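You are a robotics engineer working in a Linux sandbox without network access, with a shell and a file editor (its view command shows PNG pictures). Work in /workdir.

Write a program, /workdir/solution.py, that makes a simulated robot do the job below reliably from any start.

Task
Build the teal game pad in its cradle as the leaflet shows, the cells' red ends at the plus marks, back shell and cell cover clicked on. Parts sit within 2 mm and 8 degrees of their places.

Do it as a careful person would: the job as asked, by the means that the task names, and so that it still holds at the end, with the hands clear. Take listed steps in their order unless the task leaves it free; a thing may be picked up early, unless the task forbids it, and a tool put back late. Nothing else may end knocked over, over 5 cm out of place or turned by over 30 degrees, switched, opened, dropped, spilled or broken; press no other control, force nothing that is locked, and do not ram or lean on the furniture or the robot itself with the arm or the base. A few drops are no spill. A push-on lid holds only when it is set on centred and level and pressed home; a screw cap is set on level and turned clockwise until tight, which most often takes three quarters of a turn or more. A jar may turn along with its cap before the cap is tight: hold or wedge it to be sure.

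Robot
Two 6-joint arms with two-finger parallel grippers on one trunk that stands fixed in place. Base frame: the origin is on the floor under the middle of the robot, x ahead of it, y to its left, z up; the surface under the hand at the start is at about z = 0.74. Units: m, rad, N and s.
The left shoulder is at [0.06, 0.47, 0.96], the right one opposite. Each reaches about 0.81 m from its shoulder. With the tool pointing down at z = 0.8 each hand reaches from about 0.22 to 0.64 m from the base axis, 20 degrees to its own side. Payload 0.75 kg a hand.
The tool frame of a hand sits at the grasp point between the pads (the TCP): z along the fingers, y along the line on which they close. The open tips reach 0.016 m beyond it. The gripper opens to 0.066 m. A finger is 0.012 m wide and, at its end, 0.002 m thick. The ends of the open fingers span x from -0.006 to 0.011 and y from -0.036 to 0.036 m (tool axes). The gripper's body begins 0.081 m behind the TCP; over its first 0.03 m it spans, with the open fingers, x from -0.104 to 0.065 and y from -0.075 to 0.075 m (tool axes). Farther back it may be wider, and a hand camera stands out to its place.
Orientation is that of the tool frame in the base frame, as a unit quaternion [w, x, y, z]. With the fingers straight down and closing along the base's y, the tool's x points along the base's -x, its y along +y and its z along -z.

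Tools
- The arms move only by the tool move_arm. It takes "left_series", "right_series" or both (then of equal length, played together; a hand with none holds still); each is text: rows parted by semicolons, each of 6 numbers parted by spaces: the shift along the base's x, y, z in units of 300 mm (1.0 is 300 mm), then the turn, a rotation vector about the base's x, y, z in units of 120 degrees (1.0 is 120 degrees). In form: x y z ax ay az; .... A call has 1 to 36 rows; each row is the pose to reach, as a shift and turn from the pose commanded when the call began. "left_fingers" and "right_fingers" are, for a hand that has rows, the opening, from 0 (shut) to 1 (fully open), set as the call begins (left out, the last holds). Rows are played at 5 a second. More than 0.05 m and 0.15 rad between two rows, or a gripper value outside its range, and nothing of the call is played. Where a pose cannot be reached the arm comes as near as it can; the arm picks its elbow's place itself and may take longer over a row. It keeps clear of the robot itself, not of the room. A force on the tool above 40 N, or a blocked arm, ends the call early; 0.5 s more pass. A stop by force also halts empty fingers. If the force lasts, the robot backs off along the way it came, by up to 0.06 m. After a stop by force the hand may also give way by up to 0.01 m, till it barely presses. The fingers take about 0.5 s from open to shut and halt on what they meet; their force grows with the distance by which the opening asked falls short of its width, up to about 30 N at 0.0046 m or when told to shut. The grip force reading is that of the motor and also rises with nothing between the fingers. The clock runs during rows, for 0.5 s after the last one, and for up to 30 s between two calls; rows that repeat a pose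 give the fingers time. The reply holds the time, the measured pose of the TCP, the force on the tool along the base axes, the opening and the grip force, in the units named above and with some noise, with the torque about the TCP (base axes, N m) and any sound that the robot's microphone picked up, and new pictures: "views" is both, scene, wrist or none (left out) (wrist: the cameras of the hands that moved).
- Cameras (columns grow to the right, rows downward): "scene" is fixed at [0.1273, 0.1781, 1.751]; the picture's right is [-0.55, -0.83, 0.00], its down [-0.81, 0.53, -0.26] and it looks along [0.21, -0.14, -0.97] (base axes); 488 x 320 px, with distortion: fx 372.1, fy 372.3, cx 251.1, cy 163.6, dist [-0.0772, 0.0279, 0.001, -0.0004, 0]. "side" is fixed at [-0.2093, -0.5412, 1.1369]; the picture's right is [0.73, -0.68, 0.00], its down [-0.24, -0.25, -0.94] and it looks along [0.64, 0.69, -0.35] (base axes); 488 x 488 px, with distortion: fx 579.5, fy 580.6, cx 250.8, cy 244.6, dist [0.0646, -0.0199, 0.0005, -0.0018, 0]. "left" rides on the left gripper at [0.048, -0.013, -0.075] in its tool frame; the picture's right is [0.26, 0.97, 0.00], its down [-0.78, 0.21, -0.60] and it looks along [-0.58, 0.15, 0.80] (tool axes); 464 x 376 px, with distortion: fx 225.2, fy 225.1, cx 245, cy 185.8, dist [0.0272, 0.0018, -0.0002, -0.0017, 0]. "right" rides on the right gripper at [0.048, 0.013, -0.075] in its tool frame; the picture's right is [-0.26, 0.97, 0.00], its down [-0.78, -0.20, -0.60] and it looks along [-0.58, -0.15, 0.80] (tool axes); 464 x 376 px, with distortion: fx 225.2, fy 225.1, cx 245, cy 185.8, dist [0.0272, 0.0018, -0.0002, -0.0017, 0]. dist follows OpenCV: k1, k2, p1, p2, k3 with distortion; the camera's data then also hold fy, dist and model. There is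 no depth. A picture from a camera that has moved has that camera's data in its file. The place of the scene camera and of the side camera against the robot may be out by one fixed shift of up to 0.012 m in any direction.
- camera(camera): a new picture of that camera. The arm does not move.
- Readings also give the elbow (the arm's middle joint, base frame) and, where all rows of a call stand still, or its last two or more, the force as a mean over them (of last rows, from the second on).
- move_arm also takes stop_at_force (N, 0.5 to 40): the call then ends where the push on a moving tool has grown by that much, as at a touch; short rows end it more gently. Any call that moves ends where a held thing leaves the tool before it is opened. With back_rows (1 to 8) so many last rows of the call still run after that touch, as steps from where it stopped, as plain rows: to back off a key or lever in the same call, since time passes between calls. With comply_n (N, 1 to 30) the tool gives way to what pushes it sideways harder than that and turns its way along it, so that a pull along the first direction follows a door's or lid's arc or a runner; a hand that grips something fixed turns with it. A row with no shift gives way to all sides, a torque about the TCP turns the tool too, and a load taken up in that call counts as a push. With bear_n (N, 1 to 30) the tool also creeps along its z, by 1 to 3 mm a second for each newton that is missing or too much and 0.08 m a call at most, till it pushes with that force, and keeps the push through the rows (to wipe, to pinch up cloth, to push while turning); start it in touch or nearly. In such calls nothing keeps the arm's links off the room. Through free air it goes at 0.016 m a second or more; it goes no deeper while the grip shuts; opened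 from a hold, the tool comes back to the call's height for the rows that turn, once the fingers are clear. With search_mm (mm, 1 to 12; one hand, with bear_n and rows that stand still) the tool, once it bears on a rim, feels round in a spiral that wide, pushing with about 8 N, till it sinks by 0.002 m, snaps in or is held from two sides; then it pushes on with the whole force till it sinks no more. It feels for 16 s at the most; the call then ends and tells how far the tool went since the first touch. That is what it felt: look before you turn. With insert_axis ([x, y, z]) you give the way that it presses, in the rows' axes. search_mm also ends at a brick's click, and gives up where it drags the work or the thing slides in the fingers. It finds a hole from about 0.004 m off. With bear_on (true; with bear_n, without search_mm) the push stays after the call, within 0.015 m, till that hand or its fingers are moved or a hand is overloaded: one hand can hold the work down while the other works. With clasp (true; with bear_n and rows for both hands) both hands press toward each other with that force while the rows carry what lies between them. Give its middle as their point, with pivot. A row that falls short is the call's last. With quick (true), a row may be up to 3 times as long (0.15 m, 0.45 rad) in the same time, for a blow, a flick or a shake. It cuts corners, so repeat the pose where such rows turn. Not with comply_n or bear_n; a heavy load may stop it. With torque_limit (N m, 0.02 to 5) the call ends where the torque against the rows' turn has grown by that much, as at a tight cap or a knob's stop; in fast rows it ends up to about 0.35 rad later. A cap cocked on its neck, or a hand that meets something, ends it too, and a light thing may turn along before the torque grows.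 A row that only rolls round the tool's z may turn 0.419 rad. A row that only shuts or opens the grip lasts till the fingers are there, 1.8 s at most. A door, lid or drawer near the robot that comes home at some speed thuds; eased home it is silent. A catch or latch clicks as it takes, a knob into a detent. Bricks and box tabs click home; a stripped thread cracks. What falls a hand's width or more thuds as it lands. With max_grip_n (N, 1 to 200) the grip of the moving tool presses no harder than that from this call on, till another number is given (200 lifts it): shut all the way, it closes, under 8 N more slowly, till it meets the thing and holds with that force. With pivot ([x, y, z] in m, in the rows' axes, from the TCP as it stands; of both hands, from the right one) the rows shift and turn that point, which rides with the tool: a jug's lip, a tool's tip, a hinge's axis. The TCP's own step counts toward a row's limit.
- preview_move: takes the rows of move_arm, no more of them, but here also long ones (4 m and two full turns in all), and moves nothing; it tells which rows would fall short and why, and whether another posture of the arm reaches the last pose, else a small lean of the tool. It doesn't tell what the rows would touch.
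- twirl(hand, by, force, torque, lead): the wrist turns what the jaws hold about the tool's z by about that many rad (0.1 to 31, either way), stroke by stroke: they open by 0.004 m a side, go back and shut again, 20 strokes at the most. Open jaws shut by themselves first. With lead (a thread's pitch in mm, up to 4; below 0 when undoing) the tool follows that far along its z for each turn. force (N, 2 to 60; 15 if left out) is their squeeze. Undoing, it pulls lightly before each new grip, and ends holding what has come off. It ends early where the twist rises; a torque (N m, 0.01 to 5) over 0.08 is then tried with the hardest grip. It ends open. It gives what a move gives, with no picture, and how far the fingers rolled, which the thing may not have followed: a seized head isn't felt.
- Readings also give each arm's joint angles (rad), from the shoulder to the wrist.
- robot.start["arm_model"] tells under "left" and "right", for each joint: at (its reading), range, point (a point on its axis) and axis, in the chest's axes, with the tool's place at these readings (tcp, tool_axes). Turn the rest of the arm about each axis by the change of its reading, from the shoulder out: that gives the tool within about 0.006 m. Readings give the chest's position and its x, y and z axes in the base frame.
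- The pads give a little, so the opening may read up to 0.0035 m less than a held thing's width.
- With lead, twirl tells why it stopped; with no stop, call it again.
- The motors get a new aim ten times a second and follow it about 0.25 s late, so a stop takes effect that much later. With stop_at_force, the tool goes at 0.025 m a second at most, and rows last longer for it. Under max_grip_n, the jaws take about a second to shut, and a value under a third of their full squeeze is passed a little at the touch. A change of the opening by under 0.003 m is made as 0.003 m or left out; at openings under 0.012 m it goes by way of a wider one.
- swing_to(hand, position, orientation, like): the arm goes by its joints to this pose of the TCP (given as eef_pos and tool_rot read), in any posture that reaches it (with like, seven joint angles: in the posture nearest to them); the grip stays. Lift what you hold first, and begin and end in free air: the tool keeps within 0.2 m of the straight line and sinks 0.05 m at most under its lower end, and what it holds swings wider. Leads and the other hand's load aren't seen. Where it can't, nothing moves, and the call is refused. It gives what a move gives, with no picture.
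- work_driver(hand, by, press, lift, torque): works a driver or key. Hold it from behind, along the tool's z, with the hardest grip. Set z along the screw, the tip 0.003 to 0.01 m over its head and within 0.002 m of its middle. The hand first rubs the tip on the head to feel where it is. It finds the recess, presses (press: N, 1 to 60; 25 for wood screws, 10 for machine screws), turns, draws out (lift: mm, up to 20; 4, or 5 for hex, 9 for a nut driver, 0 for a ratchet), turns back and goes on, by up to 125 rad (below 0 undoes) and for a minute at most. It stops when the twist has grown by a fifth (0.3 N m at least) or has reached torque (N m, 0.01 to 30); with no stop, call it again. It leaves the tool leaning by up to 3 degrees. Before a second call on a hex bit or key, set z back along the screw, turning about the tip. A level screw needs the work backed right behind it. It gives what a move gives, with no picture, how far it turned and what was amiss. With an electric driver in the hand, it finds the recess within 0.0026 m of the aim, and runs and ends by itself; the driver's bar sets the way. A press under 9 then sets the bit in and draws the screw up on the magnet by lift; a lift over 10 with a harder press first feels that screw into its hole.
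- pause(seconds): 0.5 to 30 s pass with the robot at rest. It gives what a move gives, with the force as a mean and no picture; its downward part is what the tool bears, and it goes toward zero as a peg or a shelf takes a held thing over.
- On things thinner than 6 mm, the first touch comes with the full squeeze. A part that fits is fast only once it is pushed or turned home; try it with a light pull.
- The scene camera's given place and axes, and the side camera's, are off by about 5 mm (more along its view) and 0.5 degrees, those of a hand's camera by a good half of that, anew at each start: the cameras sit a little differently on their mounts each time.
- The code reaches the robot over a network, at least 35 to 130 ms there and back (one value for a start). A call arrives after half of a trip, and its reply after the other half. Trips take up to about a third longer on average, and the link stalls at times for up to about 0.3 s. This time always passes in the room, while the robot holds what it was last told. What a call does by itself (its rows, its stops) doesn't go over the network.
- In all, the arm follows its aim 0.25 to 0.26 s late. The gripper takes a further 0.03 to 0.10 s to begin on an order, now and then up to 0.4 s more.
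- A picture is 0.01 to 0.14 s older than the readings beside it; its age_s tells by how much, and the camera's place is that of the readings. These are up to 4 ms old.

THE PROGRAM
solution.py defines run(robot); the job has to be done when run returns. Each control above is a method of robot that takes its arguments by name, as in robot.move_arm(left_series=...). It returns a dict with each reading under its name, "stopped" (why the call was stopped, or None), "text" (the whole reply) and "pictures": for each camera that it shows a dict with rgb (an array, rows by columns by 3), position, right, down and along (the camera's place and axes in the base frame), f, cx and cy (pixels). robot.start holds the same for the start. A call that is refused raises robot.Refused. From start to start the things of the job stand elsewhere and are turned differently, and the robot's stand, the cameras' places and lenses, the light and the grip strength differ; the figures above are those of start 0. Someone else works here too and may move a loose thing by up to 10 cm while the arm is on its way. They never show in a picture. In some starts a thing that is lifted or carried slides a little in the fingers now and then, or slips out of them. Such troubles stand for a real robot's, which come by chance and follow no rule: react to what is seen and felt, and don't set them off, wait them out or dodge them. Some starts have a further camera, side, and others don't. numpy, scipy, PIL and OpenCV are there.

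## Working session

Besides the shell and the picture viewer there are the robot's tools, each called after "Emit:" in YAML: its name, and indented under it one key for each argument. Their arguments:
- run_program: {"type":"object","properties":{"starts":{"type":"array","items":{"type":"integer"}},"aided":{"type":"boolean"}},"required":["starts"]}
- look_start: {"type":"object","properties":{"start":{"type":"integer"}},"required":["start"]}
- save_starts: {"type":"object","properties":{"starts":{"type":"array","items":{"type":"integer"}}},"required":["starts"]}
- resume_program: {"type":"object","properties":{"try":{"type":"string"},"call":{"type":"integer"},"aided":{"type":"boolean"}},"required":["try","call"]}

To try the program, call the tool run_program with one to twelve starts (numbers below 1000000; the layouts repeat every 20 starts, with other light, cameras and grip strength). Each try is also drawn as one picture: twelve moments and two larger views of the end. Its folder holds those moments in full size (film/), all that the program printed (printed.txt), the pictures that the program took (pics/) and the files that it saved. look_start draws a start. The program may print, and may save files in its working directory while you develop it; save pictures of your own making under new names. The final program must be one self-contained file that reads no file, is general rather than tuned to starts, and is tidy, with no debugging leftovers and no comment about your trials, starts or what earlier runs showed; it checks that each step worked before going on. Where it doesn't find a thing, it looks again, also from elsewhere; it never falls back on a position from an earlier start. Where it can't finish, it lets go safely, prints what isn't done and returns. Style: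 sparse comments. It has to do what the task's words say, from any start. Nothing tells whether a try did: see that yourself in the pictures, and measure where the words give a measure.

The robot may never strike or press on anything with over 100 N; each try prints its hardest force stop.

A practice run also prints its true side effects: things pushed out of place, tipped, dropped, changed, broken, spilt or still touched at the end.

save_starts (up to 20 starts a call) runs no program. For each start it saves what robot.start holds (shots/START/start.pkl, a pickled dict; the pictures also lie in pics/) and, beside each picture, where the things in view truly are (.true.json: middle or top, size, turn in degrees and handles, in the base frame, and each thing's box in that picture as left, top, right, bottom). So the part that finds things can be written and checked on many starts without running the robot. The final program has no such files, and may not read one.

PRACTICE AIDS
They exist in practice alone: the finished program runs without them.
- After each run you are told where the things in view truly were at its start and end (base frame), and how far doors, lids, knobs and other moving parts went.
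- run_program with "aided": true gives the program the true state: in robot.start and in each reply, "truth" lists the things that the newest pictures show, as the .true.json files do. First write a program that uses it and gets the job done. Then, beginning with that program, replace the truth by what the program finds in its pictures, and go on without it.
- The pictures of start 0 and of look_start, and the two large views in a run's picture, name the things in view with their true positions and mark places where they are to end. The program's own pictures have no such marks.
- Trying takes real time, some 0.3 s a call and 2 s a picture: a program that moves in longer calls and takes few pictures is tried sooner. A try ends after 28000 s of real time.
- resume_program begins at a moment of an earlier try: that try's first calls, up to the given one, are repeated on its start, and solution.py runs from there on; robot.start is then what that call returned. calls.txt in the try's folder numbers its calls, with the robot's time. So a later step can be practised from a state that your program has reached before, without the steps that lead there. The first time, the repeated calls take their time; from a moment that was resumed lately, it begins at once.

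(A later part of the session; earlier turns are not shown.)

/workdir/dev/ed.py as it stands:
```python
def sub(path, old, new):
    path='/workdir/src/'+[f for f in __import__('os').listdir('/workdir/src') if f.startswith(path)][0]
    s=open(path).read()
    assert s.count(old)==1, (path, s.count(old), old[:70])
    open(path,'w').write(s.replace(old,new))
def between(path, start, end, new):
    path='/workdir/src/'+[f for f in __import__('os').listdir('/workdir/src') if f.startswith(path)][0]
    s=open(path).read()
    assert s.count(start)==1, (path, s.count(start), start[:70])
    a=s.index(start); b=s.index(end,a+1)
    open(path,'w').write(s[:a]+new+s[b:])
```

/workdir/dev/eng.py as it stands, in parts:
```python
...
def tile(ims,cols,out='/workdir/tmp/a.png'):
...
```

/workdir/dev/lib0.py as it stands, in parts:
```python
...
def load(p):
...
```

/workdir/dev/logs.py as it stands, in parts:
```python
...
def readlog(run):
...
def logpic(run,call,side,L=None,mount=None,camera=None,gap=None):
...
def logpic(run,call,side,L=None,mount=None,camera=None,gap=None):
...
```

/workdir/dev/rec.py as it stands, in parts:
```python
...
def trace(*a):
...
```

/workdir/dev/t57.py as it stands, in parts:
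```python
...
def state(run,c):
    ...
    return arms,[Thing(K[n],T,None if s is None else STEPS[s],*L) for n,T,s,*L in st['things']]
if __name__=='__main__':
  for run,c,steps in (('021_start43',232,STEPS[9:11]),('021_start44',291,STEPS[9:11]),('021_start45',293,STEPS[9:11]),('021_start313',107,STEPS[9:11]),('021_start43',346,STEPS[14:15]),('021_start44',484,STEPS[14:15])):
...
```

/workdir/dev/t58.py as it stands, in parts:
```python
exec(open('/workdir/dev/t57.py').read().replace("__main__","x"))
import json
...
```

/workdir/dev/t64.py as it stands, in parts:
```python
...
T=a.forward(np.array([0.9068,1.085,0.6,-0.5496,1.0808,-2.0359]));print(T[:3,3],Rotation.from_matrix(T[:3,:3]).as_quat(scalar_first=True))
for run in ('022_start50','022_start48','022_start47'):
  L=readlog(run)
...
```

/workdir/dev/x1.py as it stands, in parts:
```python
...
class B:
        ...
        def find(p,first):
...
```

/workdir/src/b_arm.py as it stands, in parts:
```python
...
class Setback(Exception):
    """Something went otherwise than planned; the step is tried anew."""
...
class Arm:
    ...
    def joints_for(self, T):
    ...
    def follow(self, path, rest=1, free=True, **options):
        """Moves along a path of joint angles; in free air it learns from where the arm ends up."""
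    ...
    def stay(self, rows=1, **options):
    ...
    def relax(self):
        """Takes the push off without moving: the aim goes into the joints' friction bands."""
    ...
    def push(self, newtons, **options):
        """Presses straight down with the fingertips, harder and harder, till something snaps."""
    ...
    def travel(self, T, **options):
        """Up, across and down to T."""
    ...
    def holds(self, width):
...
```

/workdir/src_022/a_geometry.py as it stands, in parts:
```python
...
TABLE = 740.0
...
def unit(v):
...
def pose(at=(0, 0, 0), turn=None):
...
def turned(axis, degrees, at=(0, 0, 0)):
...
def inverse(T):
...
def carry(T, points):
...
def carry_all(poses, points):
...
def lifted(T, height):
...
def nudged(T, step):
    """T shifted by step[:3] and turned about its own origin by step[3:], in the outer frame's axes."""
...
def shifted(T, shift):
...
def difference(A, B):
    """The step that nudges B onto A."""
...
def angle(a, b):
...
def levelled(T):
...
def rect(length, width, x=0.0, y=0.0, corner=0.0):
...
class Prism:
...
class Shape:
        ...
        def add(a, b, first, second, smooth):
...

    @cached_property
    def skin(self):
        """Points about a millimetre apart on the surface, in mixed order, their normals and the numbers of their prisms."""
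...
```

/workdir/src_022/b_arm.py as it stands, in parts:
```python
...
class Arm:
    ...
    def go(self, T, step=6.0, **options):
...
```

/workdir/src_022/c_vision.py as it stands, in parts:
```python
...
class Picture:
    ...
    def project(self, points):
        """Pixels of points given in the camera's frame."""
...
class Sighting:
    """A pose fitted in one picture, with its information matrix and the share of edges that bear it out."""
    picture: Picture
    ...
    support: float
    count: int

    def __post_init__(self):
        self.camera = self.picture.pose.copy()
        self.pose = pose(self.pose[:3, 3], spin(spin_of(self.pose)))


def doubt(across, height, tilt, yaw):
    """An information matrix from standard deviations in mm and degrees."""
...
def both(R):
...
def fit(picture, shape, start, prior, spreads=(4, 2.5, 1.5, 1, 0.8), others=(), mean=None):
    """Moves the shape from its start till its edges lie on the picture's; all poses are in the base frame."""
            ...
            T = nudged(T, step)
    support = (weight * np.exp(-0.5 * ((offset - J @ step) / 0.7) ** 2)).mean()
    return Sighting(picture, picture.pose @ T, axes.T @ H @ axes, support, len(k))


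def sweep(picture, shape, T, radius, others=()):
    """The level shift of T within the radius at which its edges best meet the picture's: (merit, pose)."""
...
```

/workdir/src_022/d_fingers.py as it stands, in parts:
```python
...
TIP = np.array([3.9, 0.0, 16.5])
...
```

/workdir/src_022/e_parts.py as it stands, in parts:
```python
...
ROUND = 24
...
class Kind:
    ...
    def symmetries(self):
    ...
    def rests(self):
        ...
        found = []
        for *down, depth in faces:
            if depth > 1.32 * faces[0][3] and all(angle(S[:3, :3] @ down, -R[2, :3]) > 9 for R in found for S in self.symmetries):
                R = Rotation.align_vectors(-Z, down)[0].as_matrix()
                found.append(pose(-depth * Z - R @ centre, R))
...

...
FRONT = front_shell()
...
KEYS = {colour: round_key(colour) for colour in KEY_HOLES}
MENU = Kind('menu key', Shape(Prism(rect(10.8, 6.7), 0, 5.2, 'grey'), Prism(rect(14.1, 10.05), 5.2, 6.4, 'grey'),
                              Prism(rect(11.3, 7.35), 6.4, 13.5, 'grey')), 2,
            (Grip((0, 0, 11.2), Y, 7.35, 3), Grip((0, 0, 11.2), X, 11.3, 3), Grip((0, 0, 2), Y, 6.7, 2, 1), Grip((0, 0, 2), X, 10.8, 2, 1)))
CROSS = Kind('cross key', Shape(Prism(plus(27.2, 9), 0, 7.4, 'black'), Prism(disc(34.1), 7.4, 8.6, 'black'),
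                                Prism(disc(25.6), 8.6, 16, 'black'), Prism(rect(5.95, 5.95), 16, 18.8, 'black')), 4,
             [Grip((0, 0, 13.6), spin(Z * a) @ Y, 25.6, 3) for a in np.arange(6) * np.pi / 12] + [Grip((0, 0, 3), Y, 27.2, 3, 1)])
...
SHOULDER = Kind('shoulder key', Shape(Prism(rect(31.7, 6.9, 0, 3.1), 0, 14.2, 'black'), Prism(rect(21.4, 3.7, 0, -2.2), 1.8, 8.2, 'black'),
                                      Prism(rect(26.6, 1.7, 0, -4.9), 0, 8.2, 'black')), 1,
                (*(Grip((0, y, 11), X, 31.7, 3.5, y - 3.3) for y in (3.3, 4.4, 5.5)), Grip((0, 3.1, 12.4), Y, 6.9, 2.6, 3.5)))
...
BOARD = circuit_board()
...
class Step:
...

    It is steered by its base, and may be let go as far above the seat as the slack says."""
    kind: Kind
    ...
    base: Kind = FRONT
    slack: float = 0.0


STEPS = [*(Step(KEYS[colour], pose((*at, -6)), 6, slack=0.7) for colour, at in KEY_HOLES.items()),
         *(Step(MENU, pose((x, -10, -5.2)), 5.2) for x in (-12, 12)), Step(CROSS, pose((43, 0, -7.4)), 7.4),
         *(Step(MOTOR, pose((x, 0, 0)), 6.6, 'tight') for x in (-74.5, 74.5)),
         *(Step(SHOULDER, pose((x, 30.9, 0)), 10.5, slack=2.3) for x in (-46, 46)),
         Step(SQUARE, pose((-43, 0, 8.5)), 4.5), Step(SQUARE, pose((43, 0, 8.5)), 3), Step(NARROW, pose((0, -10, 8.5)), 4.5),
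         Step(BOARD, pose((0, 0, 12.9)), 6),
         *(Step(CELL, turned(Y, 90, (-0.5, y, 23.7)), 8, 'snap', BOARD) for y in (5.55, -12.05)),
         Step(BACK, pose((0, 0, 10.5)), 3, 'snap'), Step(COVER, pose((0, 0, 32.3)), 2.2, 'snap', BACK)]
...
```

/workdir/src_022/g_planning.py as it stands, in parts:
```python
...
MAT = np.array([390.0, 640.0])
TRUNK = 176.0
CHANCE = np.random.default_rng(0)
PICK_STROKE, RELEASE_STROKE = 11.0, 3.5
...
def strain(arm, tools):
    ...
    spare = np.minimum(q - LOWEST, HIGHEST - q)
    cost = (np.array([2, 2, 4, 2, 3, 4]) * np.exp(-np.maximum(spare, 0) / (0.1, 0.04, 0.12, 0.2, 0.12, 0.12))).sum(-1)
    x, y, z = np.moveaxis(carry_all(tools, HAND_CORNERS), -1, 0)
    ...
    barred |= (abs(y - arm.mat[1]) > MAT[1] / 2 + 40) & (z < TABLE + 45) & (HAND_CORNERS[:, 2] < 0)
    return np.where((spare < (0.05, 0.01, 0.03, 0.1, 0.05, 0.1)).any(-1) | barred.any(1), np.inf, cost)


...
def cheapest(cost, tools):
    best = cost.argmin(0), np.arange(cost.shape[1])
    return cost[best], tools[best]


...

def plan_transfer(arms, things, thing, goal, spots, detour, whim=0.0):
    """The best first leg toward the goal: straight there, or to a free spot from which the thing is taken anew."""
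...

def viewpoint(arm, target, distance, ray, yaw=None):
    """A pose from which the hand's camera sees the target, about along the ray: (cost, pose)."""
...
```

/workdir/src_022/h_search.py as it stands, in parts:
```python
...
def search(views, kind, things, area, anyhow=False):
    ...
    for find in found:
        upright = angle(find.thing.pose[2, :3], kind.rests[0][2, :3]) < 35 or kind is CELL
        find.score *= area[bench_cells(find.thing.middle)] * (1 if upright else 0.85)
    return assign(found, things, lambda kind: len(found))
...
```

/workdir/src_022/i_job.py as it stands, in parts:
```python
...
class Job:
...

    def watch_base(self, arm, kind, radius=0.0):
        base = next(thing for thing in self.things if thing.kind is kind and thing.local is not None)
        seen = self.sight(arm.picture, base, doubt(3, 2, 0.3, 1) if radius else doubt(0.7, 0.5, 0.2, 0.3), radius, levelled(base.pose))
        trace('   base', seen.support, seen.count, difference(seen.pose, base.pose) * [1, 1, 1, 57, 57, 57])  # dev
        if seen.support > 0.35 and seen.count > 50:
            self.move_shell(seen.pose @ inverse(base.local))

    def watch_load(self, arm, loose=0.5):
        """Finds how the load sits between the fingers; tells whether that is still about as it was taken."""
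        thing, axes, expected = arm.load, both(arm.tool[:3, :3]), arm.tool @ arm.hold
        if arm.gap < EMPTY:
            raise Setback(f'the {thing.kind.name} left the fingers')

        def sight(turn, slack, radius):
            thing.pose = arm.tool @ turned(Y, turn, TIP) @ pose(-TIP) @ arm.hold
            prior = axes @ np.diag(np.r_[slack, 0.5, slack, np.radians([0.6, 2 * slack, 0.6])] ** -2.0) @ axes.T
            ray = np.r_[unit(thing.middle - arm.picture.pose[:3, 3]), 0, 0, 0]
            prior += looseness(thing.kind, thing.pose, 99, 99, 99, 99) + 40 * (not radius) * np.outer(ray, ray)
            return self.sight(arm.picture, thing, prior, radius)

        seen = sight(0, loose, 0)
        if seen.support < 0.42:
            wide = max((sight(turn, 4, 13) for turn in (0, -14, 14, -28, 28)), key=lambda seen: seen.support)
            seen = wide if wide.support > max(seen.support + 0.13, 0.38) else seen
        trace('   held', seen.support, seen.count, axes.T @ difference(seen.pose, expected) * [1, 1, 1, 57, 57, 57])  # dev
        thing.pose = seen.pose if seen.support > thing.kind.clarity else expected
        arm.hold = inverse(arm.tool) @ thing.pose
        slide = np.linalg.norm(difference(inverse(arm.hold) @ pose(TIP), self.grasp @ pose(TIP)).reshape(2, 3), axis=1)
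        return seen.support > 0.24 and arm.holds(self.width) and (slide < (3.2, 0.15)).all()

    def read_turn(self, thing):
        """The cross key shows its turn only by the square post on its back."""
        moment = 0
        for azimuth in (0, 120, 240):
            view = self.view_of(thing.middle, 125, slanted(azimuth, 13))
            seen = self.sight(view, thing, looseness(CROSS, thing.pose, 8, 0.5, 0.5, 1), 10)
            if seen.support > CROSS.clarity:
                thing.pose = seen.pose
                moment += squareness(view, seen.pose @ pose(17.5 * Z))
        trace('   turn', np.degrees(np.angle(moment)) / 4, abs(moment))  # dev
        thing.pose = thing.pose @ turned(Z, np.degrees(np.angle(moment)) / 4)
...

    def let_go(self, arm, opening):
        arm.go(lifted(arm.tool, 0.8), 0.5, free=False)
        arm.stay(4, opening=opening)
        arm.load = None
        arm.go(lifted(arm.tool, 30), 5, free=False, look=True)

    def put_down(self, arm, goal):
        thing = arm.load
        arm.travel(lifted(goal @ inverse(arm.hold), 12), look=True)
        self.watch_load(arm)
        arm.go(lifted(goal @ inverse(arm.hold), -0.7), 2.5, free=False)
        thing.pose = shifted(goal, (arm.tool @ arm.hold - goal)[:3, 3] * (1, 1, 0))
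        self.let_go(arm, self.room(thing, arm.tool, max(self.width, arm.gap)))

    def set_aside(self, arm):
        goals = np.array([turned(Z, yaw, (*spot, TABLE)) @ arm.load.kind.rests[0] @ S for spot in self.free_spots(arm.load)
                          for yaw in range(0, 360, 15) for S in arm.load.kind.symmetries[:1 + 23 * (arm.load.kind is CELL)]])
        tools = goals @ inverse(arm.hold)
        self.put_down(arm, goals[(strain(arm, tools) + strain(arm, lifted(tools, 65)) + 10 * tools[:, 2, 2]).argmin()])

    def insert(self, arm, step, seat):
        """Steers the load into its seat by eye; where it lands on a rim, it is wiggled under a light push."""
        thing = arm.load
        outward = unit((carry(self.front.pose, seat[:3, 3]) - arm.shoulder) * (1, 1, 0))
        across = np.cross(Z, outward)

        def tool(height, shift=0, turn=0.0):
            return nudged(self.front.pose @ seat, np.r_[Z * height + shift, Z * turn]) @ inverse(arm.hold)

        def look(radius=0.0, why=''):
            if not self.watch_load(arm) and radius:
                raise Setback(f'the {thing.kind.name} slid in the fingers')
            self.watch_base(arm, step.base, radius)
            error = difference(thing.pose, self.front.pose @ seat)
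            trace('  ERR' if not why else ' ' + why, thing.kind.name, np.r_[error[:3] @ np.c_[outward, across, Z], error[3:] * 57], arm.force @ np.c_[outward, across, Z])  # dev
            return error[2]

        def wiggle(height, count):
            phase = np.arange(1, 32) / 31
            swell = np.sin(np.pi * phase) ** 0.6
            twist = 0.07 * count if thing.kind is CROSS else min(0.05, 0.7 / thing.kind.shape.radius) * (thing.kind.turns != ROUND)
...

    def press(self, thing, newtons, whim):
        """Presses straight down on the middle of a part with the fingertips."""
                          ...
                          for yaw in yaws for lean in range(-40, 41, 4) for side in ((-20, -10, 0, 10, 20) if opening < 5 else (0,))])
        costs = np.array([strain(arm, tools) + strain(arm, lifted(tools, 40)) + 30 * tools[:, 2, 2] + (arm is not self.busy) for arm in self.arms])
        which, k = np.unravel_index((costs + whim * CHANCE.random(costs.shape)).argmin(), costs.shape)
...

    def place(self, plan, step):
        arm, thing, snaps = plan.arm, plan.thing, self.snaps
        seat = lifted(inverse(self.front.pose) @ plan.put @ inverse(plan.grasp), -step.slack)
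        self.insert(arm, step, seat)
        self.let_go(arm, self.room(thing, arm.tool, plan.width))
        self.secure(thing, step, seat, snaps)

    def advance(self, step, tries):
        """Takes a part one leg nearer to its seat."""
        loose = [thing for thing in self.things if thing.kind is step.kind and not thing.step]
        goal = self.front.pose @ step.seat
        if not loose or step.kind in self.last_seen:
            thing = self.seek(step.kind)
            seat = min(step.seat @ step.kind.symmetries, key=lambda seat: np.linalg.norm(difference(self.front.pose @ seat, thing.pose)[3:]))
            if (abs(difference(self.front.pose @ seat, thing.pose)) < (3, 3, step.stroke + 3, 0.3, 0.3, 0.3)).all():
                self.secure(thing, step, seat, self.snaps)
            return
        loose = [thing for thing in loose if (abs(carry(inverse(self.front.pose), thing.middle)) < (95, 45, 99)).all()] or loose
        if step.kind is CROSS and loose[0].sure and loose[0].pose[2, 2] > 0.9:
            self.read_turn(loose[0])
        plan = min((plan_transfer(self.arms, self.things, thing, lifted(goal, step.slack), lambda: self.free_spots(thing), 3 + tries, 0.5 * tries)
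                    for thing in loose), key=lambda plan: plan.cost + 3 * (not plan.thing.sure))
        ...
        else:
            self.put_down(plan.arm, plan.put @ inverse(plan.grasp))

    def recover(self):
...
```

```bash
cd /workdir && python - <<'E'
import sys; sys.path.insert(0,'dev')
from ed import *
sub('g','np.array([2, 2, 4, 2, 3, 4]) * np.exp(-np.maximum(spare, 0) / (0.1, 0.04, 0.12, 0.2, 0.12, 0.12))','np.array([2, 2.5, 4, 2, 3, 4]) * np.exp(-np.maximum(spare, -0.03) / (0.1, 0.06, 0.12, 0.2, 0.12, 0.12))')
sub('g','(spare < (0.05, 0.01, 0.03, 0.1, 0.05, 0.1))','(spare < (0.05, -0.03, 0.01, 0.1, 0.05, 0.1))')
between('g','def plan_transfer(','def viewpoint(','''def leaning_on(rest, shape, tilts):
    """The rest, tilted by each of the angles about either level axis and set on the plane, with a cost for each."""
    poses = [(turned(axis, tilt) @ rest, (tilt / 9) ** 2) for tilt in tilts for axis in (X, Y)[:1 + bool(tilt)]]
    return [lifted(T, -carry(T, shape.corners)[:, 2].min()) for T, _ in poses], np.array([cost for _, cost in poses])


def plan_transfer(arms, things, thing, goals, spots, detour, whim=0.0):
    """The best first leg toward one of the goals: straight there, or to a free spot from which the thing is taken anew.

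    A thing that has fallen over is stood up in one or more legs, and may be let go with a tilt."""
    kind, others = thing.kind, [other for other in things if other is not thing]
    here, own = Relief(others, thing.middle), kind.grasps[2] + whim * CHANCE.random(len(kind.grasps[2]))
    for stroke in (PICK_STROKE, PICK_STROKE / 2):
        firsts, picks = np.array([cheapest(*grasp_costs(arm, kind, thing.pose @ kind.symmetries, here, stroke)) for arm in arms], object).T
        if min((own + first).min() for first in firsts) < 12:
            break
''')
s=open('src/g_planning.py').read()
a=s.index('def plan_transfer(');b=s.index('def viewpoint(')
new='''def plan_transfer(arms, things, thing, goals, spots, detour, whim=0.0):
    """The best first leg toward one of the goals: straight there, or to a free spot from which the thing is taken anew.

    A thing that has fallen over is stood up in one or more legs, and may be let go with a tilt."""
    kind, others = thing.kind, [other for other in things if other is not thing]

    def costs(poses, relief, stroke):
        return [np.array(column) for column in zip(*(grasp_costs(arm, kind, poses, relief, stroke) for arm in arms))]

    here, own = Relief(others, thing.middle), kind.grasps[2] + whim * CHANCE.random(len(kind.grasps[2]))
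    for stroke in (PICK_STROKE, PICK_STROKE / 2):
        first, picks = cheapest(*costs(thing.pose @ kind.symmetries, here, stroke))
        if (own + first).min() < 12:
            break
    last, puts = cheapest(*costs(goals, Relief(others, goals[0, :3, 3]), RELEASE_STROKE))
    onward, seats = own + 1.5 * last, np.ones(last.shape, bool)
    fallen = kind.tumble(thing.pose) > 35
    yaws = np.array([turned(Z, yaw) for yaw in range(0, 360, 30 if fallen else 15)])
    rests = sorted((rest for rest in kind.rests if kind.tumble(rest) < 135), key=kind.tumble) if fallen else kind.rests[:1]
    for rest in rests:
        if (first + onward).min() <= max(onward.min() + (own + first).min() + detour, 45 * (rest is not kind.rests[0])) < np.inf:
            break
        tilted, wobble = leaning_on(rest, kind.shape, (0, -10, 10, -20, 20) if fallen else (0,))
        for spot, before in itertools.product(spots()[:3 if fallen else 5], [onward]):
            poses = np.vstack([pose((*spot, TABLE)) @ yaws @ T for T in tilted])
            cost, tools = costs(poses, Relief(others, poses[0, :3, 3]), PICK_STROKE)
            later = (cost[:, :len(yaws)] + before[:, None]).min((0, 2))
            total, tools = cheapest(detour + 0.5 * own + 0.6 * cost + np.add.outer(wobble, later).reshape(-1, 1), tools)
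            better = total < onward
            onward, puts[better], seats[better] = np.minimum(total, onward), tools[better], False
    best = np.unravel_index((first + onward).argmin(), first.shape)
    return Transfer((first + onward)[best], arms[best[0]], thing, best[1], picks[best], puts[best], seats[best])


'''
open('src/g_planning.py','w').write(s[:a]+new+s[b:])
sub('g','''    best = cost.argmin(0), np.arange(cost.shape[1])
    return cost[best], tools[best]''','''    """For each arm and grasp the least cost over the poses, and the tool's pose for it."""
    arms, grasps = np.indices(cost[:, 0].shape)
    best = arms, cost.argmin(1), grasps
    return cost[best], tools[best]''')
# parts
sub('e','''    @cached_property
    def rests(self):''','''    def tumble(self, T):
        """By how many degrees it is turned over from the way in which it usually lies."""
        return angle(T[2, :3] @ self.symmetries[:, :3, :3], -np.array(self.down)).min()

    @cached_property
    def rests(self):''')
sub('e','''        for *down, depth in faces:
''','''        for *down, depth in faces:
            down = (np.hypot(*down[:2]), 0, down[2]) if self.turns == ROUND else down
''')
sub('e','Prism(rect(26.6, 1.7, 0, -4.9), 0, 8.2,','Prism(rect(26.6, 1.7, 0, -4.9), 1.8, 8.2,')
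sub('e','''It is steered by its base, and may be let go as far above the seat as the slack says."""''','''It is steered by its base, goes in corner first by the tilt, and may be let go as far above the seat as the slack says."""''')
sub('e','''    slack: float = 0.0
''','''    slack: float = 0.0
    tilt: float = 0.0

    def goals(self, shell):
        tilts = [turned(Y, tilt) for tilt in {self.tilt, -self.tilt}]
        return lifted(np.vstack([shell @ self.seat @ self.kind.symmetries @ tilt for tilt in tilts]), self.slack)

    def nearest_seat(self, local):
        return min(self.seat @ self.kind.symmetries, key=lambda seat: np.linalg.norm(difference(seat, local)[3:]))
''')
sub('e','pose((x, 30.9, 0)), 10.5, slack=2.3)','pose((x, 30.9, 0)), 11.6, slack=2.5, tilt=4)')
E
cat > dev/t65.py <<'E'
exec(open('/workdir/dev/t57.py').read().replace("__main__","x"))
for k in (KEYS['pink'],MENU,CROSS,MOTOR,SHOULDER,SQUARE,NARROW,BOARD,CELL,BACK,COVER):
    print(k.name,len(k.grasps[0]),[(round(k.tumble(r)),r[2,:3].round(1).tolist(),round(r[2,3],1)) for r in k.rests])
E
python dev/t65.py
```

```text
pink key 396 [(0, [0.0, 0.0, 1.0], np.float64(0.0)), (71, [-0.9, 0.0, 0.3], np.float64(5.3)), (90, [-1.0, 0.0, 0.0], np.float64(7.5)), (106, [-1.0, 0.0, -0.3], np.float64(9.2)), (180, [-0.0, 0.0, -1.0], np.float64(14.5))]
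menu key 700 [(0, [0.0, 0.0, 1.0], np.float64(0.0)), (72, [0.0, 1.0, 0.3], np.float64(3.2)), (72, [-1.0, 0.0, 0.3], np.float64(5.1)), (101, [-0.0, -1.0, -0.2], np.float64(6.1)), (101, [1.0, 0.0, -0.2], np.float64(8.2)), (180, [-0.0, 0.0, -1.0], np.float64(13.5))]
cross key 869 [(0, [0.0, 0.0, 1.0], np.float64(0.0)), (164, [-0.3, 0.0, -1.0], np.float64(18.9)), (180, [-0.0, 0.0, -1.0], np.float64(18.8))]
motor 960 [(0, [0.0, 0.0, 1.0], np.float64(0.0)), (90, [-1.0, 0.0, 0.0], np.float64(6.8)), (180, [-0.0, 0.0, -1.0], np.float64(23.9))]
shoulder key 1512 [(0, [0.0, 0.0, 1.0], np.float64(0.0)), (18, [0.0, 0.3, 0.9], np.float64(0.1)), (90, [-0.0, -1.0, 0.0], np.float64(6.5)), (90, [0.0, 1.0, 0.0], np.float64(5.7)), (132, [0.0, 0.7, -0.7], np.float64(9.8)), (180, [-0.0, 0.0, -1.0], np.float64(14.2))]
square pad 480 [(0, [0.0, 0.0, 1.0], np.float64(0.0)), (180, [-0.0, 0.0, -1.0], np.float64(3.9))]
narrow pad 960 [(0, [0.0, 0.0, 1.0], np.float64(0.0)), (180, [-0.0, 0.0, -1.0], np.float64(3.9))]
board 1332 [(0, [0.0, 0.0, 1.0], np.float64(0.0))]
cell 1440 [(0, [-1.0, 0.0, 0.0], np.float64(7.1))]
back shell 2360 [(0, [0.0, 0.0, 1.0], np.float64(0.0)), (180, [-0.0, 0.0, -1.0], np.float64(24.0))]
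cover 1440 [(0, [0.0, 0.0, 1.0], np.float64(0.0)), (180, [-0.0, 0.0, -1.0], np.float64(9.3))]
```

```bash
cd /workdir && python - <<'E'
import sys; sys.path.insert(0,'dev')
from ed import *
sub('c','''    """A pose fitted in one picture, with its information matrix and the share of edges that bear it out."""''','''    """A pose fitted in one picture, with its information matrix, and the share and amount of edges that bear it out."""''')
sub('c','''    count: int

''','''    count: int
    evidence: float = 0.0

''')
sub('c','''    support = (weight * np.exp(-0.5 * ((offset - J @ step) / 0.7) ** 2)).mean()
    return Sighting(picture, picture.pose @ T, axes.T @ H @ axes, support, len(k))''','''    merit, uv = weight * np.exp(-0.5 * ((offset - J @ step) / 0.7) ** 2), picture.project(carry(T, shape.points[k]))
    evidence = ((merit - 0.1) / cKDTree(uv).query_ball_point(uv, 1.8, return_length=True)).sum()
    return Sighting(picture, picture.pose @ T, axes.T @ H @ axes, merit.mean(), len(k), evidence)''')
E
cat > dev/t66.py <<'E'
exec(open('/workdir/dev/logs.py').read())
K={k.name:k for k in [*KEYS.values(),MENU,CROSS,MOTOR,SHOULDER,SQUARE,NARROW,BOARD,CELL,BACK,COVER,FRONT]}
cases=[('022_start48',159,'F'),('022_start48',177,'F'),('022_start48',307,'F'),('022_start48',323,'F'),('021_start43',199,'F'),('022_start49',280,'F'),('022_start54',56,'F'),('022_start47',86,'shift'),('021_start45',75,'pivot'),('021_start44',158,'pivot'),('022_start48',394,'pivot'),('022_start53',417,'?'),('021_start313',153,'?'),('020_start42',219,'slid'),('020_start42',221,'slid'),('022_start48',267,'?')]
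for run,c,why in cases:
    L=readlog(run)
    S=[l for l in L if l['what']=='sight' and l['call']==c and l['kind']!='front shell']
    p=logpic(run,c,S[0]['side'],L,S[0]['mount'],S[0]['camera']);kind=K[S[0]['kind']]
    tool=p.pose@inverse(S[0]['mount']);hold=inverse(tool)@S[0]['pose'];axes=both(tool[:3,:3])
    def sight(turn,slack,twist,radius):
        T=tool@turned(Y,turn,TIP)@pose(-TIP)@hold
        prior = axes @ np.diag(np.r_[slack, 0.5, slack, np.radians([0.6, twist, 0.6])] ** -2.0) @ axes.T
        ray = np.r_[unit(carry(T,kind.shape.middle) - p.pose[:3, 3]), 0, 0, 0]
        prior += looseness(kind, T, 99, 99, 99, 99) + 40 * (radius<5) * np.outer(ray, ray)
        start=sweep(p,kind.shape,T,radius)[1] if radius else T
        s=fit(p,kind.shape,start,prior,(3,2,1.5,1,.8,.8),(),T)
        d=difference(inverse(tool)@s.pose@inverse(hold)@pose(TIP),pose(TIP))
        return f"{s.support:.2f}/{s.evidence:4.1f}({d[0]:.1f},{d[2]:.1f},{d[4]*57:.0f})"
    print(run[-2:],c,kind.name[:5],why,sight(0,.5,1,0),'|',sight(0,3,1,4),'|',*[sight(t,4,8,13) for t in (0,-14,14,-28,28)])
E
python dev/t66.py
```

```text
48 159 menu  F 0.42/ 9.7(0.0,-0.0,-0) | 0.41/ 9.7(-0.0,-0.0,-0) | 0.47/11.1(0.5,-0.9,-4) 0.53/10.4(1.0,-1.4,-13) 0.36/10.6(-0.1,0.5,13) 0.58/ 8.6(2.7,-2.0,-33) 0.34/ 7.2(0.1,1.6,27)
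48 177 menu  F 0.38/ 6.4(-0.0,-0.0,-0) | 0.38/ 6.4(-0.1,-0.0,-0) | 0.46/14.0(-0.5,1.6,8) 0.49/ 9.6(0.7,-0.9,-12) 0.49/14.0(-0.6,1.5,12) 0.57/ 6.8(2.2,-0.8,-32) 0.33/ 7.8(1.4,2.0,27)
48 307 motor F 0.42/18.0(0.0,0.0,-0) | 0.42/18.1(0.0,0.0,-0) | 0.45/18.7(-0.6,1.2,1) 0.57/11.0(-2.2,-1.1,-16) 0.45/19.5(-0.4,1.1,1) 0.59/10.1(-2.6,-2.2,-21) 0.20/ 8.4(2.4,1.6,31)
48 323 motor F 0.40/15.2(-0.0,0.0,-0) | 0.39/14.9(-0.0,0.0,-0) | 0.18/ 8.7(9.6,5.2,2) 0.66/13.6(-1.6,-1.1,-13) 0.37/17.1(2.1,-0.8,12) 0.64/10.1(-2.3,-2.8,-22) 0.28/10.0(-0.5,7.0,31)
43 199 motor F 0.39/16.4(-0.0,-0.0,0) | 0.39/16.6(-0.0,-0.0,0) | 0.45/20.1(-0.7,2.0,2) 0.54/11.0(-3.7,1.0,-18) 0.41/20.4(0.3,1.4,5) 0.64/13.1(-2.6,-2.6,-24) 0.27/12.7(3.4,-0.7,21)
49 280 motor F 0.41/10.0(0.0,-0.0,-0) | 0.41/10.0(0.0,-0.0,-0) | 0.61/16.5(-1.0,2.8,-7) 0.66/14.8(-2.1,2.4,-14) 0.46/22.4(2.2,1.5,7) 0.52/12.8(-2.2,-0.5,-26) 0.26/11.4(2.5,3.5,30)
54 56 pink  F 0.32/ 5.9(-0.0,-0.0,0) | 0.35/ 3.9(1.3,0.7,-0) | 0.47/12.5(0.8,-0.1,7) 0.33/ 4.5(1.0,-1.2,-11) 0.46/12.5(0.8,-0.0,8) 0.29/ 5.1(2.0,1.9,-32) 0.37/ 9.2(1.4,-0.6,11)
47 86 orang shift 0.41/ 7.7(-0.0,-0.0,-0) | 0.40/ 7.6(-0.0,-0.0,-0) | 0.58/13.2(-0.7,2.4,-5) 0.67/14.4(0.8,-0.4,-13) 0.30/ 7.4(-0.9,2.1,11) 0.50/12.7(1.1,0.4,-25) 0.27/ 9.7(0.3,0.3,27)
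45 75 pink  pivot 0.52/ 8.0(-0.6,-0.3,0) | 0.53/ 8.0(-0.7,-0.3,0) | 0.53/ 8.7(-1.5,1.2,-0) 0.64/12.4(0.5,2.2,-19) 0.45/ 8.2(-2.7,2.1,12) 0.53/20.4(-12.2,-5.1,-19) 0.22/ 7.1(8.8,0.1,18)
44 158 white pivot 0.41/10.6(0.0,-0.0,-0) | 0.54/12.5(-0.9,-0.4,-0) | 0.79/17.8(-0.3,0.1,-8) 0.77/17.4(-0.3,0.1,-9) 0.56/10.9(-3.5,2.7,17) 0.49/10.8(-0.8,3.3,-26) 0.57/12.0(-4.0,3.3,21)
48 394 shoul pivot 0.39/36.9(0.0,-0.0,-0) | 0.39/36.8(0.0,-0.0,-0) | 0.40/37.4(0.3,-0.7,-0) 0.58/41.4(7.6,-1.9,-14) 0.61/54.5(1.3,1.9,25) 0.58/41.5(7.4,-1.4,-15) 0.60/54.3(1.3,2.0,25)
53 417 shoul ? 0.44/42.0(-0.1,-0.0,-1) | 0.45/31.9(0.7,0.3,-0) | 0.79/62.0(-0.9,4.6,-7) 0.78/59.4(-1.6,5.8,-10) 0.55/57.4(-1.3,6.4,25) 0.40/32.5(-0.6,2.6,-23) 0.55/47.4(-9.8,10.8,24)
13 153 shoul ? 0.39/28.4(-0.0,-0.1,0) | 0.56/43.4(1.2,0.7,0) | 0.71/49.0(-3.3,7.9,-3) 0.55/32.5(-0.6,2.9,-7) 0.48/51.7(-2.7,-2.5,19) 0.39/49.9(-0.1,-0.4,-29) 0.60/65.4(-0.5,5.6,27)
42 219 cross slid 0.12/ 3.4(0.4,0.2,-0) | 0.24/14.5(2.7,1.4,-0) | 0.71/91.0(7.6,0.8,-1) 0.70/91.0(7.6,0.8,-2) 0.52/56.1(5.9,2.9,17) 0.36/35.1(6.8,-1.1,-25) 0.51/53.4(5.9,2.6,19)
42 221 cross slid 0.11/-0.5(0.4,0.2,-0) | 0.27/20.8(2.7,1.4,-0) | 0.64/79.8(7.0,1.3,4) 0.69/88.5(7.6,0.7,-1) 0.52/56.1(6.0,2.6,18) 0.43/42.6(5.6,3.9,-27) 0.52/55.9(6.0,2.3,19)
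48 267 cross ? 0.67/72.8(0.0,-0.0,0) | 0.67/72.9(0.0,-0.0,0) | 0.66/72.0(0.1,-0.2,0) 0.66/72.3(0.1,-0.2,-0) 0.66/71.7(0.0,-0.2,1) 0.65/71.2(0.3,-0.2,-1) 0.35/33.6(2.3,-3.8,28)
```

```bash
cd /workdir && python - <<'E'
import sys; sys.path.insert(0,'dev')
from ed import *
between('i','    def watch_base(','    def read_turn(','''    def watch_base(self, arm, kind, radius=0.0):
        base = next(thing for thing in self.things if thing.kind is kind and thing.local is not None)
        wide, mean = doubt(3, 2, 0.3, 1), levelled(base.pose)
        seen = self.sight(arm.picture, base, wide if radius else doubt(0.7, 0.5, 0.2, 0.3), radius, mean)
        if seen.support < 0.52:
            seen = max(seen, self.sight(arm.picture, base, wide, 7, mean), key=lambda other: other.support + 0.04 * (other is seen))
        trace('   base', seen.support, seen.count, difference(seen.pose, base.pose) * [1, 1, 1, 57, 57, 57])  # dev
        if seen.support > 0.35 and seen.count > 50:
            self.move_shell(seen.pose @ inverse(base.local))

    def watch_load(self, arm, loose=0.5):
        """Finds how the load sits between the fingers; tells whether that is still about as it was taken."""
        thing, axes, expected = arm.load, both(arm.tool[:3, :3]), arm.tool @ arm.hold
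        if arm.gap < EMPTY:
            raise Setback(f'the {thing.kind.name} left the fingers')

        def sight(turn, slack, twist, radius):
            thing.pose = arm.tool @ turned(Y, turn, TIP) @ pose(-TIP) @ arm.hold
            prior = axes @ np.diag(np.r_[slack, 0.5, slack, np.radians([0.6, twist, 0.6])] ** -2.0) @ axes.T
            ray = np.r_[unit(thing.middle - arm.picture.pose[:3, 3]), 0, 0, 0]
            prior += looseness(thing.kind, thing.pose, 99, 99, 99, 99) + 40 * (not radius) * np.outer(ray, ray)
            return self.sight(arm.picture, thing, prior, radius)

        def slide(hold, grasp):
            return np.linalg.norm(difference(inverse(hold) @ pose(TIP), grasp @ pose(TIP)).reshape(2, 3), axis=1)

        def worth(seen):
            return seen.evidence - slide(inverse(arm.tool) @ seen.pose, inverse(arm.hold)) @ (0.4, 9)

        seen = sight(0, loose, 1, 0)
        if seen.support < 0.45:
            wide = max(sight(0, 3, 1.5, 4), sight(0, 4, 1.5, 13), *(sight(turn, 4, 5, 13) for turn in (-12, 12, -25, 25)), key=worth)
            if worth(wide) > 1.15 * seen.evidence + 6 and wide.support > seen.support + 0.04:
                seen = wide
        trace('   held', seen.support, seen.count, axes.T @ difference(seen.pose, expected) * [1, 1, 1, 57, 57, 57])  # dev
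        thing.pose = seen.pose if seen.support > thing.kind.clarity else expected
        arm.hold = inverse(arm.tool) @ thing.pose
        return seen.support > 0.24 and arm.holds(self.width) and (slide(arm.hold, self.grasp) < (3.5, 0.15)).all()

''')
between('i','    def let_go(','    def press(','''    def let_go(self, arm, opening):
        arm.relax()
        arm.stay(4, opening=opening)
        arm.load = None
        arm.go(lifted(arm.tool, 30), 5, free=False, look=True)

    def put_down(self, arm, goal):
        thing = arm.load
        arm.travel(lifted(goal @ inverse(arm.hold), 15), look=True)
        self.watch_load(arm)
        arm.go(lifted(goal @ inverse(arm.hold), 5), 2.5)
        arm.go(lifted(goal @ inverse(arm.hold), -1), 1.5, rest=2, free=False)
        thing.pose = shifted(goal, (arm.tool @ arm.hold - goal)[:3, 3] * (1, 1, 0))
        self.let_go(arm, self.room(thing, arm.tool, max(self.width, arm.gap)))

    def set_aside(self, arm):
        kind = arm.load.kind
        rests = np.vstack([rest @ kind.symmetries[:1 if rest[2, 2] > 0.99 else None] for rest in kind.rests])
        goals = np.vstack([turned(Z, yaw, (*spot, TABLE)) @ rests for spot in self.free_spots(arm.load) for yaw in range(0, 360, 15)])
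        tools = goals @ inverse(arm.hold)
        cost = np.minimum(strain(arm, tools) + strain(arm, lifted(tools, 65)), 99) + 10 * tools[:, 2, 2]
        cost += np.tile([kind.tumble(rest) / 12 for rest in rests], len(goals) // len(rests))
        cost += 200 * (carry_all(tools, HAND_CORNERS)[..., 2].min(1) < TABLE - 2)
        self.put_down(arm, goals[cost.argmin()])

    def insert(self, arm, step, seat):
        """Steers the load into its seat by eye; where it lands on a rim, it is wiggled under a light push."""
        thing = arm.load
        outward = unit((carry(self.front.pose, seat[:3, 3]) - arm.shoulder) * (1, 1, 0))
        across, (along, far) = np.cross(Z, outward), self.front.pose[:3, :2].T
        on_wall = thing.kind is SHOULDER

        def tool(height, shift=None, turn=0.0):
            if shift is None:
                shift = (1.2 if height > 7.5 else -0.5) * far if on_wall else -0.3 * outward
            return nudged(self.front.pose @ seat, np.r_[Z * height + shift, Z * turn]) @ inverse(arm.hold)

        def look(radius=0.0, why=''):
            if not self.watch_load(arm) and radius:
                raise Setback(f'the {thing.kind.name} slid in the fingers')
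            self.watch_base(arm, step.base, radius)
            error = difference(thing.pose, self.front.pose @ seat)
            axes = np.c_[along, far, Z] if on_wall else np.c_[outward, across, Z]  # dev
            trace('  ERR' if not why else ' ' + why, thing.kind.name, np.r_[error[:3] @ axes, error[3:] * 57], arm.force @ axes)  # dev
            return error[2], np.linalg.norm(error[:2])

        def wiggle(height, count):
            """A shoulder key is drawn against the wall and along it; other parts sway about the seat."""
            phase = np.arange(1, 33) / 32
            swell = np.sin(np.pi * phase) ** 0.6
            if on_wall:
                sways = (np.outer((3 + count) * swell * np.sin(6 * np.pi * phase), along)
                         - np.outer((2.5 + 0.7 * count) * np.minimum(5 * phase, 1), far))
            else:
                sways = (np.outer((-1) ** count * (1 + 0.5 * count) * np.sin(2 * np.pi * phase), outward)
                         + np.outer((4 + count) * swell * np.sin(10 * np.pi * phase), across))
            twist = 0.07 * count if thing.kind is CROSS else min(0.05, 0.7 / thing.kind.shape.radius) * (thing.kind.turns != ROUND)
            turns = twist * (not on_wall) * swell * np.sin(7 * np.pi * phase)
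            drops = (0.8 + 2.2 * phase) if on_wall else (1.8 + 1.7 * phase)
            tools = [tool(max(height - drop, step.slack - 2), *sway) for drop, *sway in zip(drops, sways, turns)]
            tools += [tool(max(height - drop, step.slack - 3), sways[-1] / 2) for drop in (3.8, 4.4)]
            arm.follow(list(arm.joints_for(np.array(tools))), free=False, look=True)

        def sink():
            height, stalls, entered = step.stroke + 1.5, 0, step.stroke - 0.9 if step.fit == 'tight' else 0.45 * step.stroke
            for _ in range(8):
                aim = height - 4 if height > step.slack + 4.5 else step.slack - 1
                sway = stalls or on_wall and 7.5 < height < 11
                if sway:
                    wiggle(height, max(stalls, 1))
                else:
                    arm.go(tool(aim), 1, rest=2, free=False, look=True)
                before, (height, aside) = height, look(0, 'WIGGLE' if sway else 'LAND')
                stalls = 0 if height < (before - 1.2 if sway else aim + 1.4) else stalls + 1
                enough = entered if stalls or step.fit == 'tight' else step.slack + 1.2
                if height < enough or stalls > (0 if step.fit == 'snap' or on_wall and height > 11 else 2) or aside > 3.8:
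                    break
            for newtons in (15, 23, 31) if step.fit == 'tight' and height < step.stroke - 0.3 and aside < 1.8 else ():
                arm.go(tool(max(height - 4, -1)), 1, free=False)
                arm.push(newtons, look=True)
                height, aside = look(0, 'PUSH')
                if not 1.2 < height < entered:
                    break
            return aside < 3 and (step.fit == 'snap' or height < max(entered, 0.6 * step.stroke))

        if thing.kind is BACK:
            arm.travel(tool(30, -50 * X), look=True)
            look(5)
        arm.travel(tool(step.stroke + 22), look=True)
        look(0 if thing.kind is BACK else 5)
        for attempt in range(5):
            if attempt:
                arm.relax()
                arm.go(lifted(arm.tool, 8), 2, free=False)
                arm.go(tool(step.stroke + 14), 3, look=True)
                look(3)
            for height in (9, 5, 1.5):
                arm.go(tool(step.stroke + height), 4 if height > 5 else 1.5, look=True)
                look()
            if sink():
                return
        raise Setback(f'the {thing.kind.name} does not go in')

''')
sub('i','strain(arm, tools) + strain(arm, lifted(tools, 40)) + 30','strain(arm, lifted(tools, -20)) + strain(arm, lifted(tools, 40)) + 30')
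between('i','    def place(','        loose = [thing for thing in loose if (abs','''    def place(self, plan, step):
        arm, thing, snaps = plan.arm, plan.thing, self.snaps
        goal = lifted(inverse(self.front.pose) @ plan.put @ inverse(plan.grasp), -step.slack)
        self.insert(arm, step, goal)
        self.let_go(arm, self.room(thing, arm.tool, plan.width))
        self.secure(thing, step, step.nearest_seat(goal), snaps)

    def advance(self, step, tries):
        """Takes a part one leg nearer to its seat."""
        loose = [thing for thing in self.things if thing.kind is step.kind and not thing.step]
        if not loose or step.kind in self.last_seen:
            thing = self.seek(step.kind)
            seat = step.nearest_seat(inverse(self.front.pose) @ thing.pose)
            if (abs(difference(self.front.pose @ seat, thing.pose)) < (3, 3, step.stroke + 3, 0.3, 0.3, 0.3)).all():
                self.secure(thing, step, seat, self.snaps)
            return
''')
sub('i','lifted(goal, step.slack), lambda: self.free_spots(thing)','step.goals(self.front.pose), lambda: self.free_spots(thing)')
sub('i','''            self.put_down(plan.arm, plan.put @ inverse(plan.grasp))
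''','''            fallen = step.kind.tumble(plan.pick @ inverse(plan.grasp)) > FALLEN
            self.put_down(plan.arm, plan.put @ inverse(plan.grasp))
            if fallen:
                self.forget(plan.thing)
''')
sub('g','kind.tumble(thing.pose) > 35','kind.tumble(thing.pose) > FALLEN')
sub('g','TRUNK = 176.0','TRUNK = 176.0\nFALLEN = 35')
sub('h','''        upright = angle(find.thing.pose[2, :3], kind.rests[0][2, :3]) < 35 or kind is CELL
        find.score *= area[bench_cells(find.thing.middle)] * (1 if upright else 0.85)''','''        find.score *= area[bench_cells(find.thing.middle)] * (0.85 if kind.tumble(find.thing.pose) > FALLEN else 1)''')
E
cat > dev/t67.py <<'E'
exec(open('/workdir/dev/t57.py').read().replace("__main__","x"))
def rep(run,p,t0,kind):
    T0,T1=p.pick@inverse(p.grasp),p.put@inverse(p.grasp)
    print(run,kind.name,p.arm.side,round(p.cost,1),'seat' if p.seats else 'relay',p.width,carry(p.grasp,TIP).round(1),'lean',round(angle(p.pick[:3,2],-Z)),round(angle(p.put[:3,2],-Z)),'tumble',round(kind.tumble(T0)),round(kind.tumble(T1)),'q',p.arm.joints_for(p.put)[1:3].round(2),'t',round(time.time()-t0,1))
spots=lambda:[np.array([310.,0]),np.array([350.,150]),np.array([350.,-150]),np.array([450.,260]),np.array([450.,-260])]
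if __name__=='__main__':
  for run,c,i in (('022_start50',427,10),('022_start53',452,10),('021_start313',233,10),('022_start48',357,9),('022_start48',402,10),('022_start54',91,0),('022_start47',489,10),('022_start49',49,0),('022_start48',207,6),('021_start43',346,14),('021_start43',420,16),('021_start43',448,17)):
    arms,things=state(run,c);step=STEPS[i]
    for t in [t for t in things if t.kind is step.kind and t.step is None][:1]:
        t0=time.time();rep(run,plan_transfer(arms,things,t,step.goals(things[0].pose),spots,3),t0,t.kind)
  arms,things=state('022_start48',49)
  for i in (0,4,7,9,6):
    step=STEPS[i];t=[t for t in things if t.kind is step.kind][0]
    for r in t.kind.rests[1:]:
        t.pose=turned(Z,40,(380,-120,TABLE))@r
        t0=time.time();rep('flip',plan_transfer(arms,things[:2]+[t],t,step.goals(things[0].pose),spots,3),t0,t.kind)
E
python dev/t67.py
```

```text
022_start50 shoulder key left 17.1 seat 31.7 [ 0.   4.6 10.7] lean 36 36 tumble 0 4 q [1.16 0.7 ] t 0.4
022_start48 shoulder key right 4.3 seat 31.7 [ 0.   3.3 10.7] lean 6 7 tumble 0 4 q [1.07 0.73] t 0.1
022_start48 shoulder key right 2.5 seat 31.7 [0.  3.2 9.6] lean 6 7 tumble 0 4 q [0.94 1.  ] t 0.1
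022_start49 pink key left 6.2 seat 10.9 [-0.5  0.  10.9] lean 24 24 tumble 0 0 q [0.95 1.07] t 1.7
021_start43 board left 4.2 relay 56.2 [0.  2.6 5. ] lean 9 6 tumble 10 0 q [0.93 1.09] t 6.2
021_start43 cell right 13.0 seat 14.15 [0.3 0.  0. ] lean 11 15 tumble 4 0 q [0.88 1.09] t 0.6
021_start43 back shell right 7.3 relay 59.2 [58.4 -6.  17.4] lean 25 24 tumble 1 0 q [0.61 1.79] t 6.0
flip pink key right 19.6 relay 10.9 [ 0.2  0.  11.8] lean 32 44 tumble 71 10 q [0.7  1.83] t 2.8
flip pink key right 40.8 relay 11.1 [2.1 0.  1.2] lean 33 40 tumble 90 20 q [0.73 1.77] t 2.8
flip pink key right 17.9 relay 11.1 [2.3 0.  2.9] lean 15 31 tumble 106 71 q [0.77 1.55] t 4.4
flip pink key right 29.4 relay 11.1 [1.  0.  3.8] lean 36 53 tumble 180 91 q [0.77 1.8 ] t 4.5
flip menu key right 19.9 relay 10.8 [ 0.  -0.2  2. ] lean 24 24 tumble 72 72 q [0.64 1.79] t 5.5
flip menu key right 17.9 relay 6.7 [0.8 0.  2. ] lean 18 18 tumble 72 72 q [0.61 1.79] t 6.5
flip menu key right 18.8 relay 11.3 [ 0.  -0.3 11. ] lean 41 50 tumble 101 10 q [0.74 1.82] t 4.1
flip menu key right 19.7 relay 6.7 [0.8 0.  1.9] lean 17 12 tumble 101 72 q [0.6  1.79] t 6.3
flip menu key right 30.8 relay 10.8 [0.  0.1 2.2] lean 24 45 tumble 180 111 q [0.88 1.44] t 7.7
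flip motor right 20.7 relay 13.6 [-1.5  0.   7.5] lean 23 52 tumble 90 20 q [0.73 1.89] t 6.1
flip motor left 21.3 relay 13.6 [ 2.4  0.  11.2] lean 36 44 tumble 180 100 q [0.7  1.83] t 11.3
flip shoulder key right 14.4 relay 6.9 [ 0.1  3.1 12.2] lean 26 18 tumble 18 0 q [0.7  1.58] t 3.4
flip shoulder key left inf relay 31.7 [0.  3.3 7.5] lean 90 0 tumble 90 0 q [0.87 1.21] t 42.4
flip shoulder key right 28.0 relay 31.7 [ 0.   3.  11.2] lean 42 32 tumble 90 100 q [0.66 1.79] t 35.5
flip shoulder key left inf relay 31.7 [0.  3.3 7.5] lean 132 0 tumble 132 0 q [0.87 1.21] t 44.0
flip shoulder key left inf relay 31.7 [0.  3.3 7.5] lean 180 0 tumble 180 0 q [0.87 1.21] t 44.2
flip cross key left inf relay 25.6 [ 0.   0.  10.6] lean 164 0 tumble 164 0 q [0.88 1.17] t 12.5
flip cross key left inf relay 25.6 [ 0.   0.  10.6] lean 180 0 tumble 180 0 q [0.88 1.17] t 12.8
```

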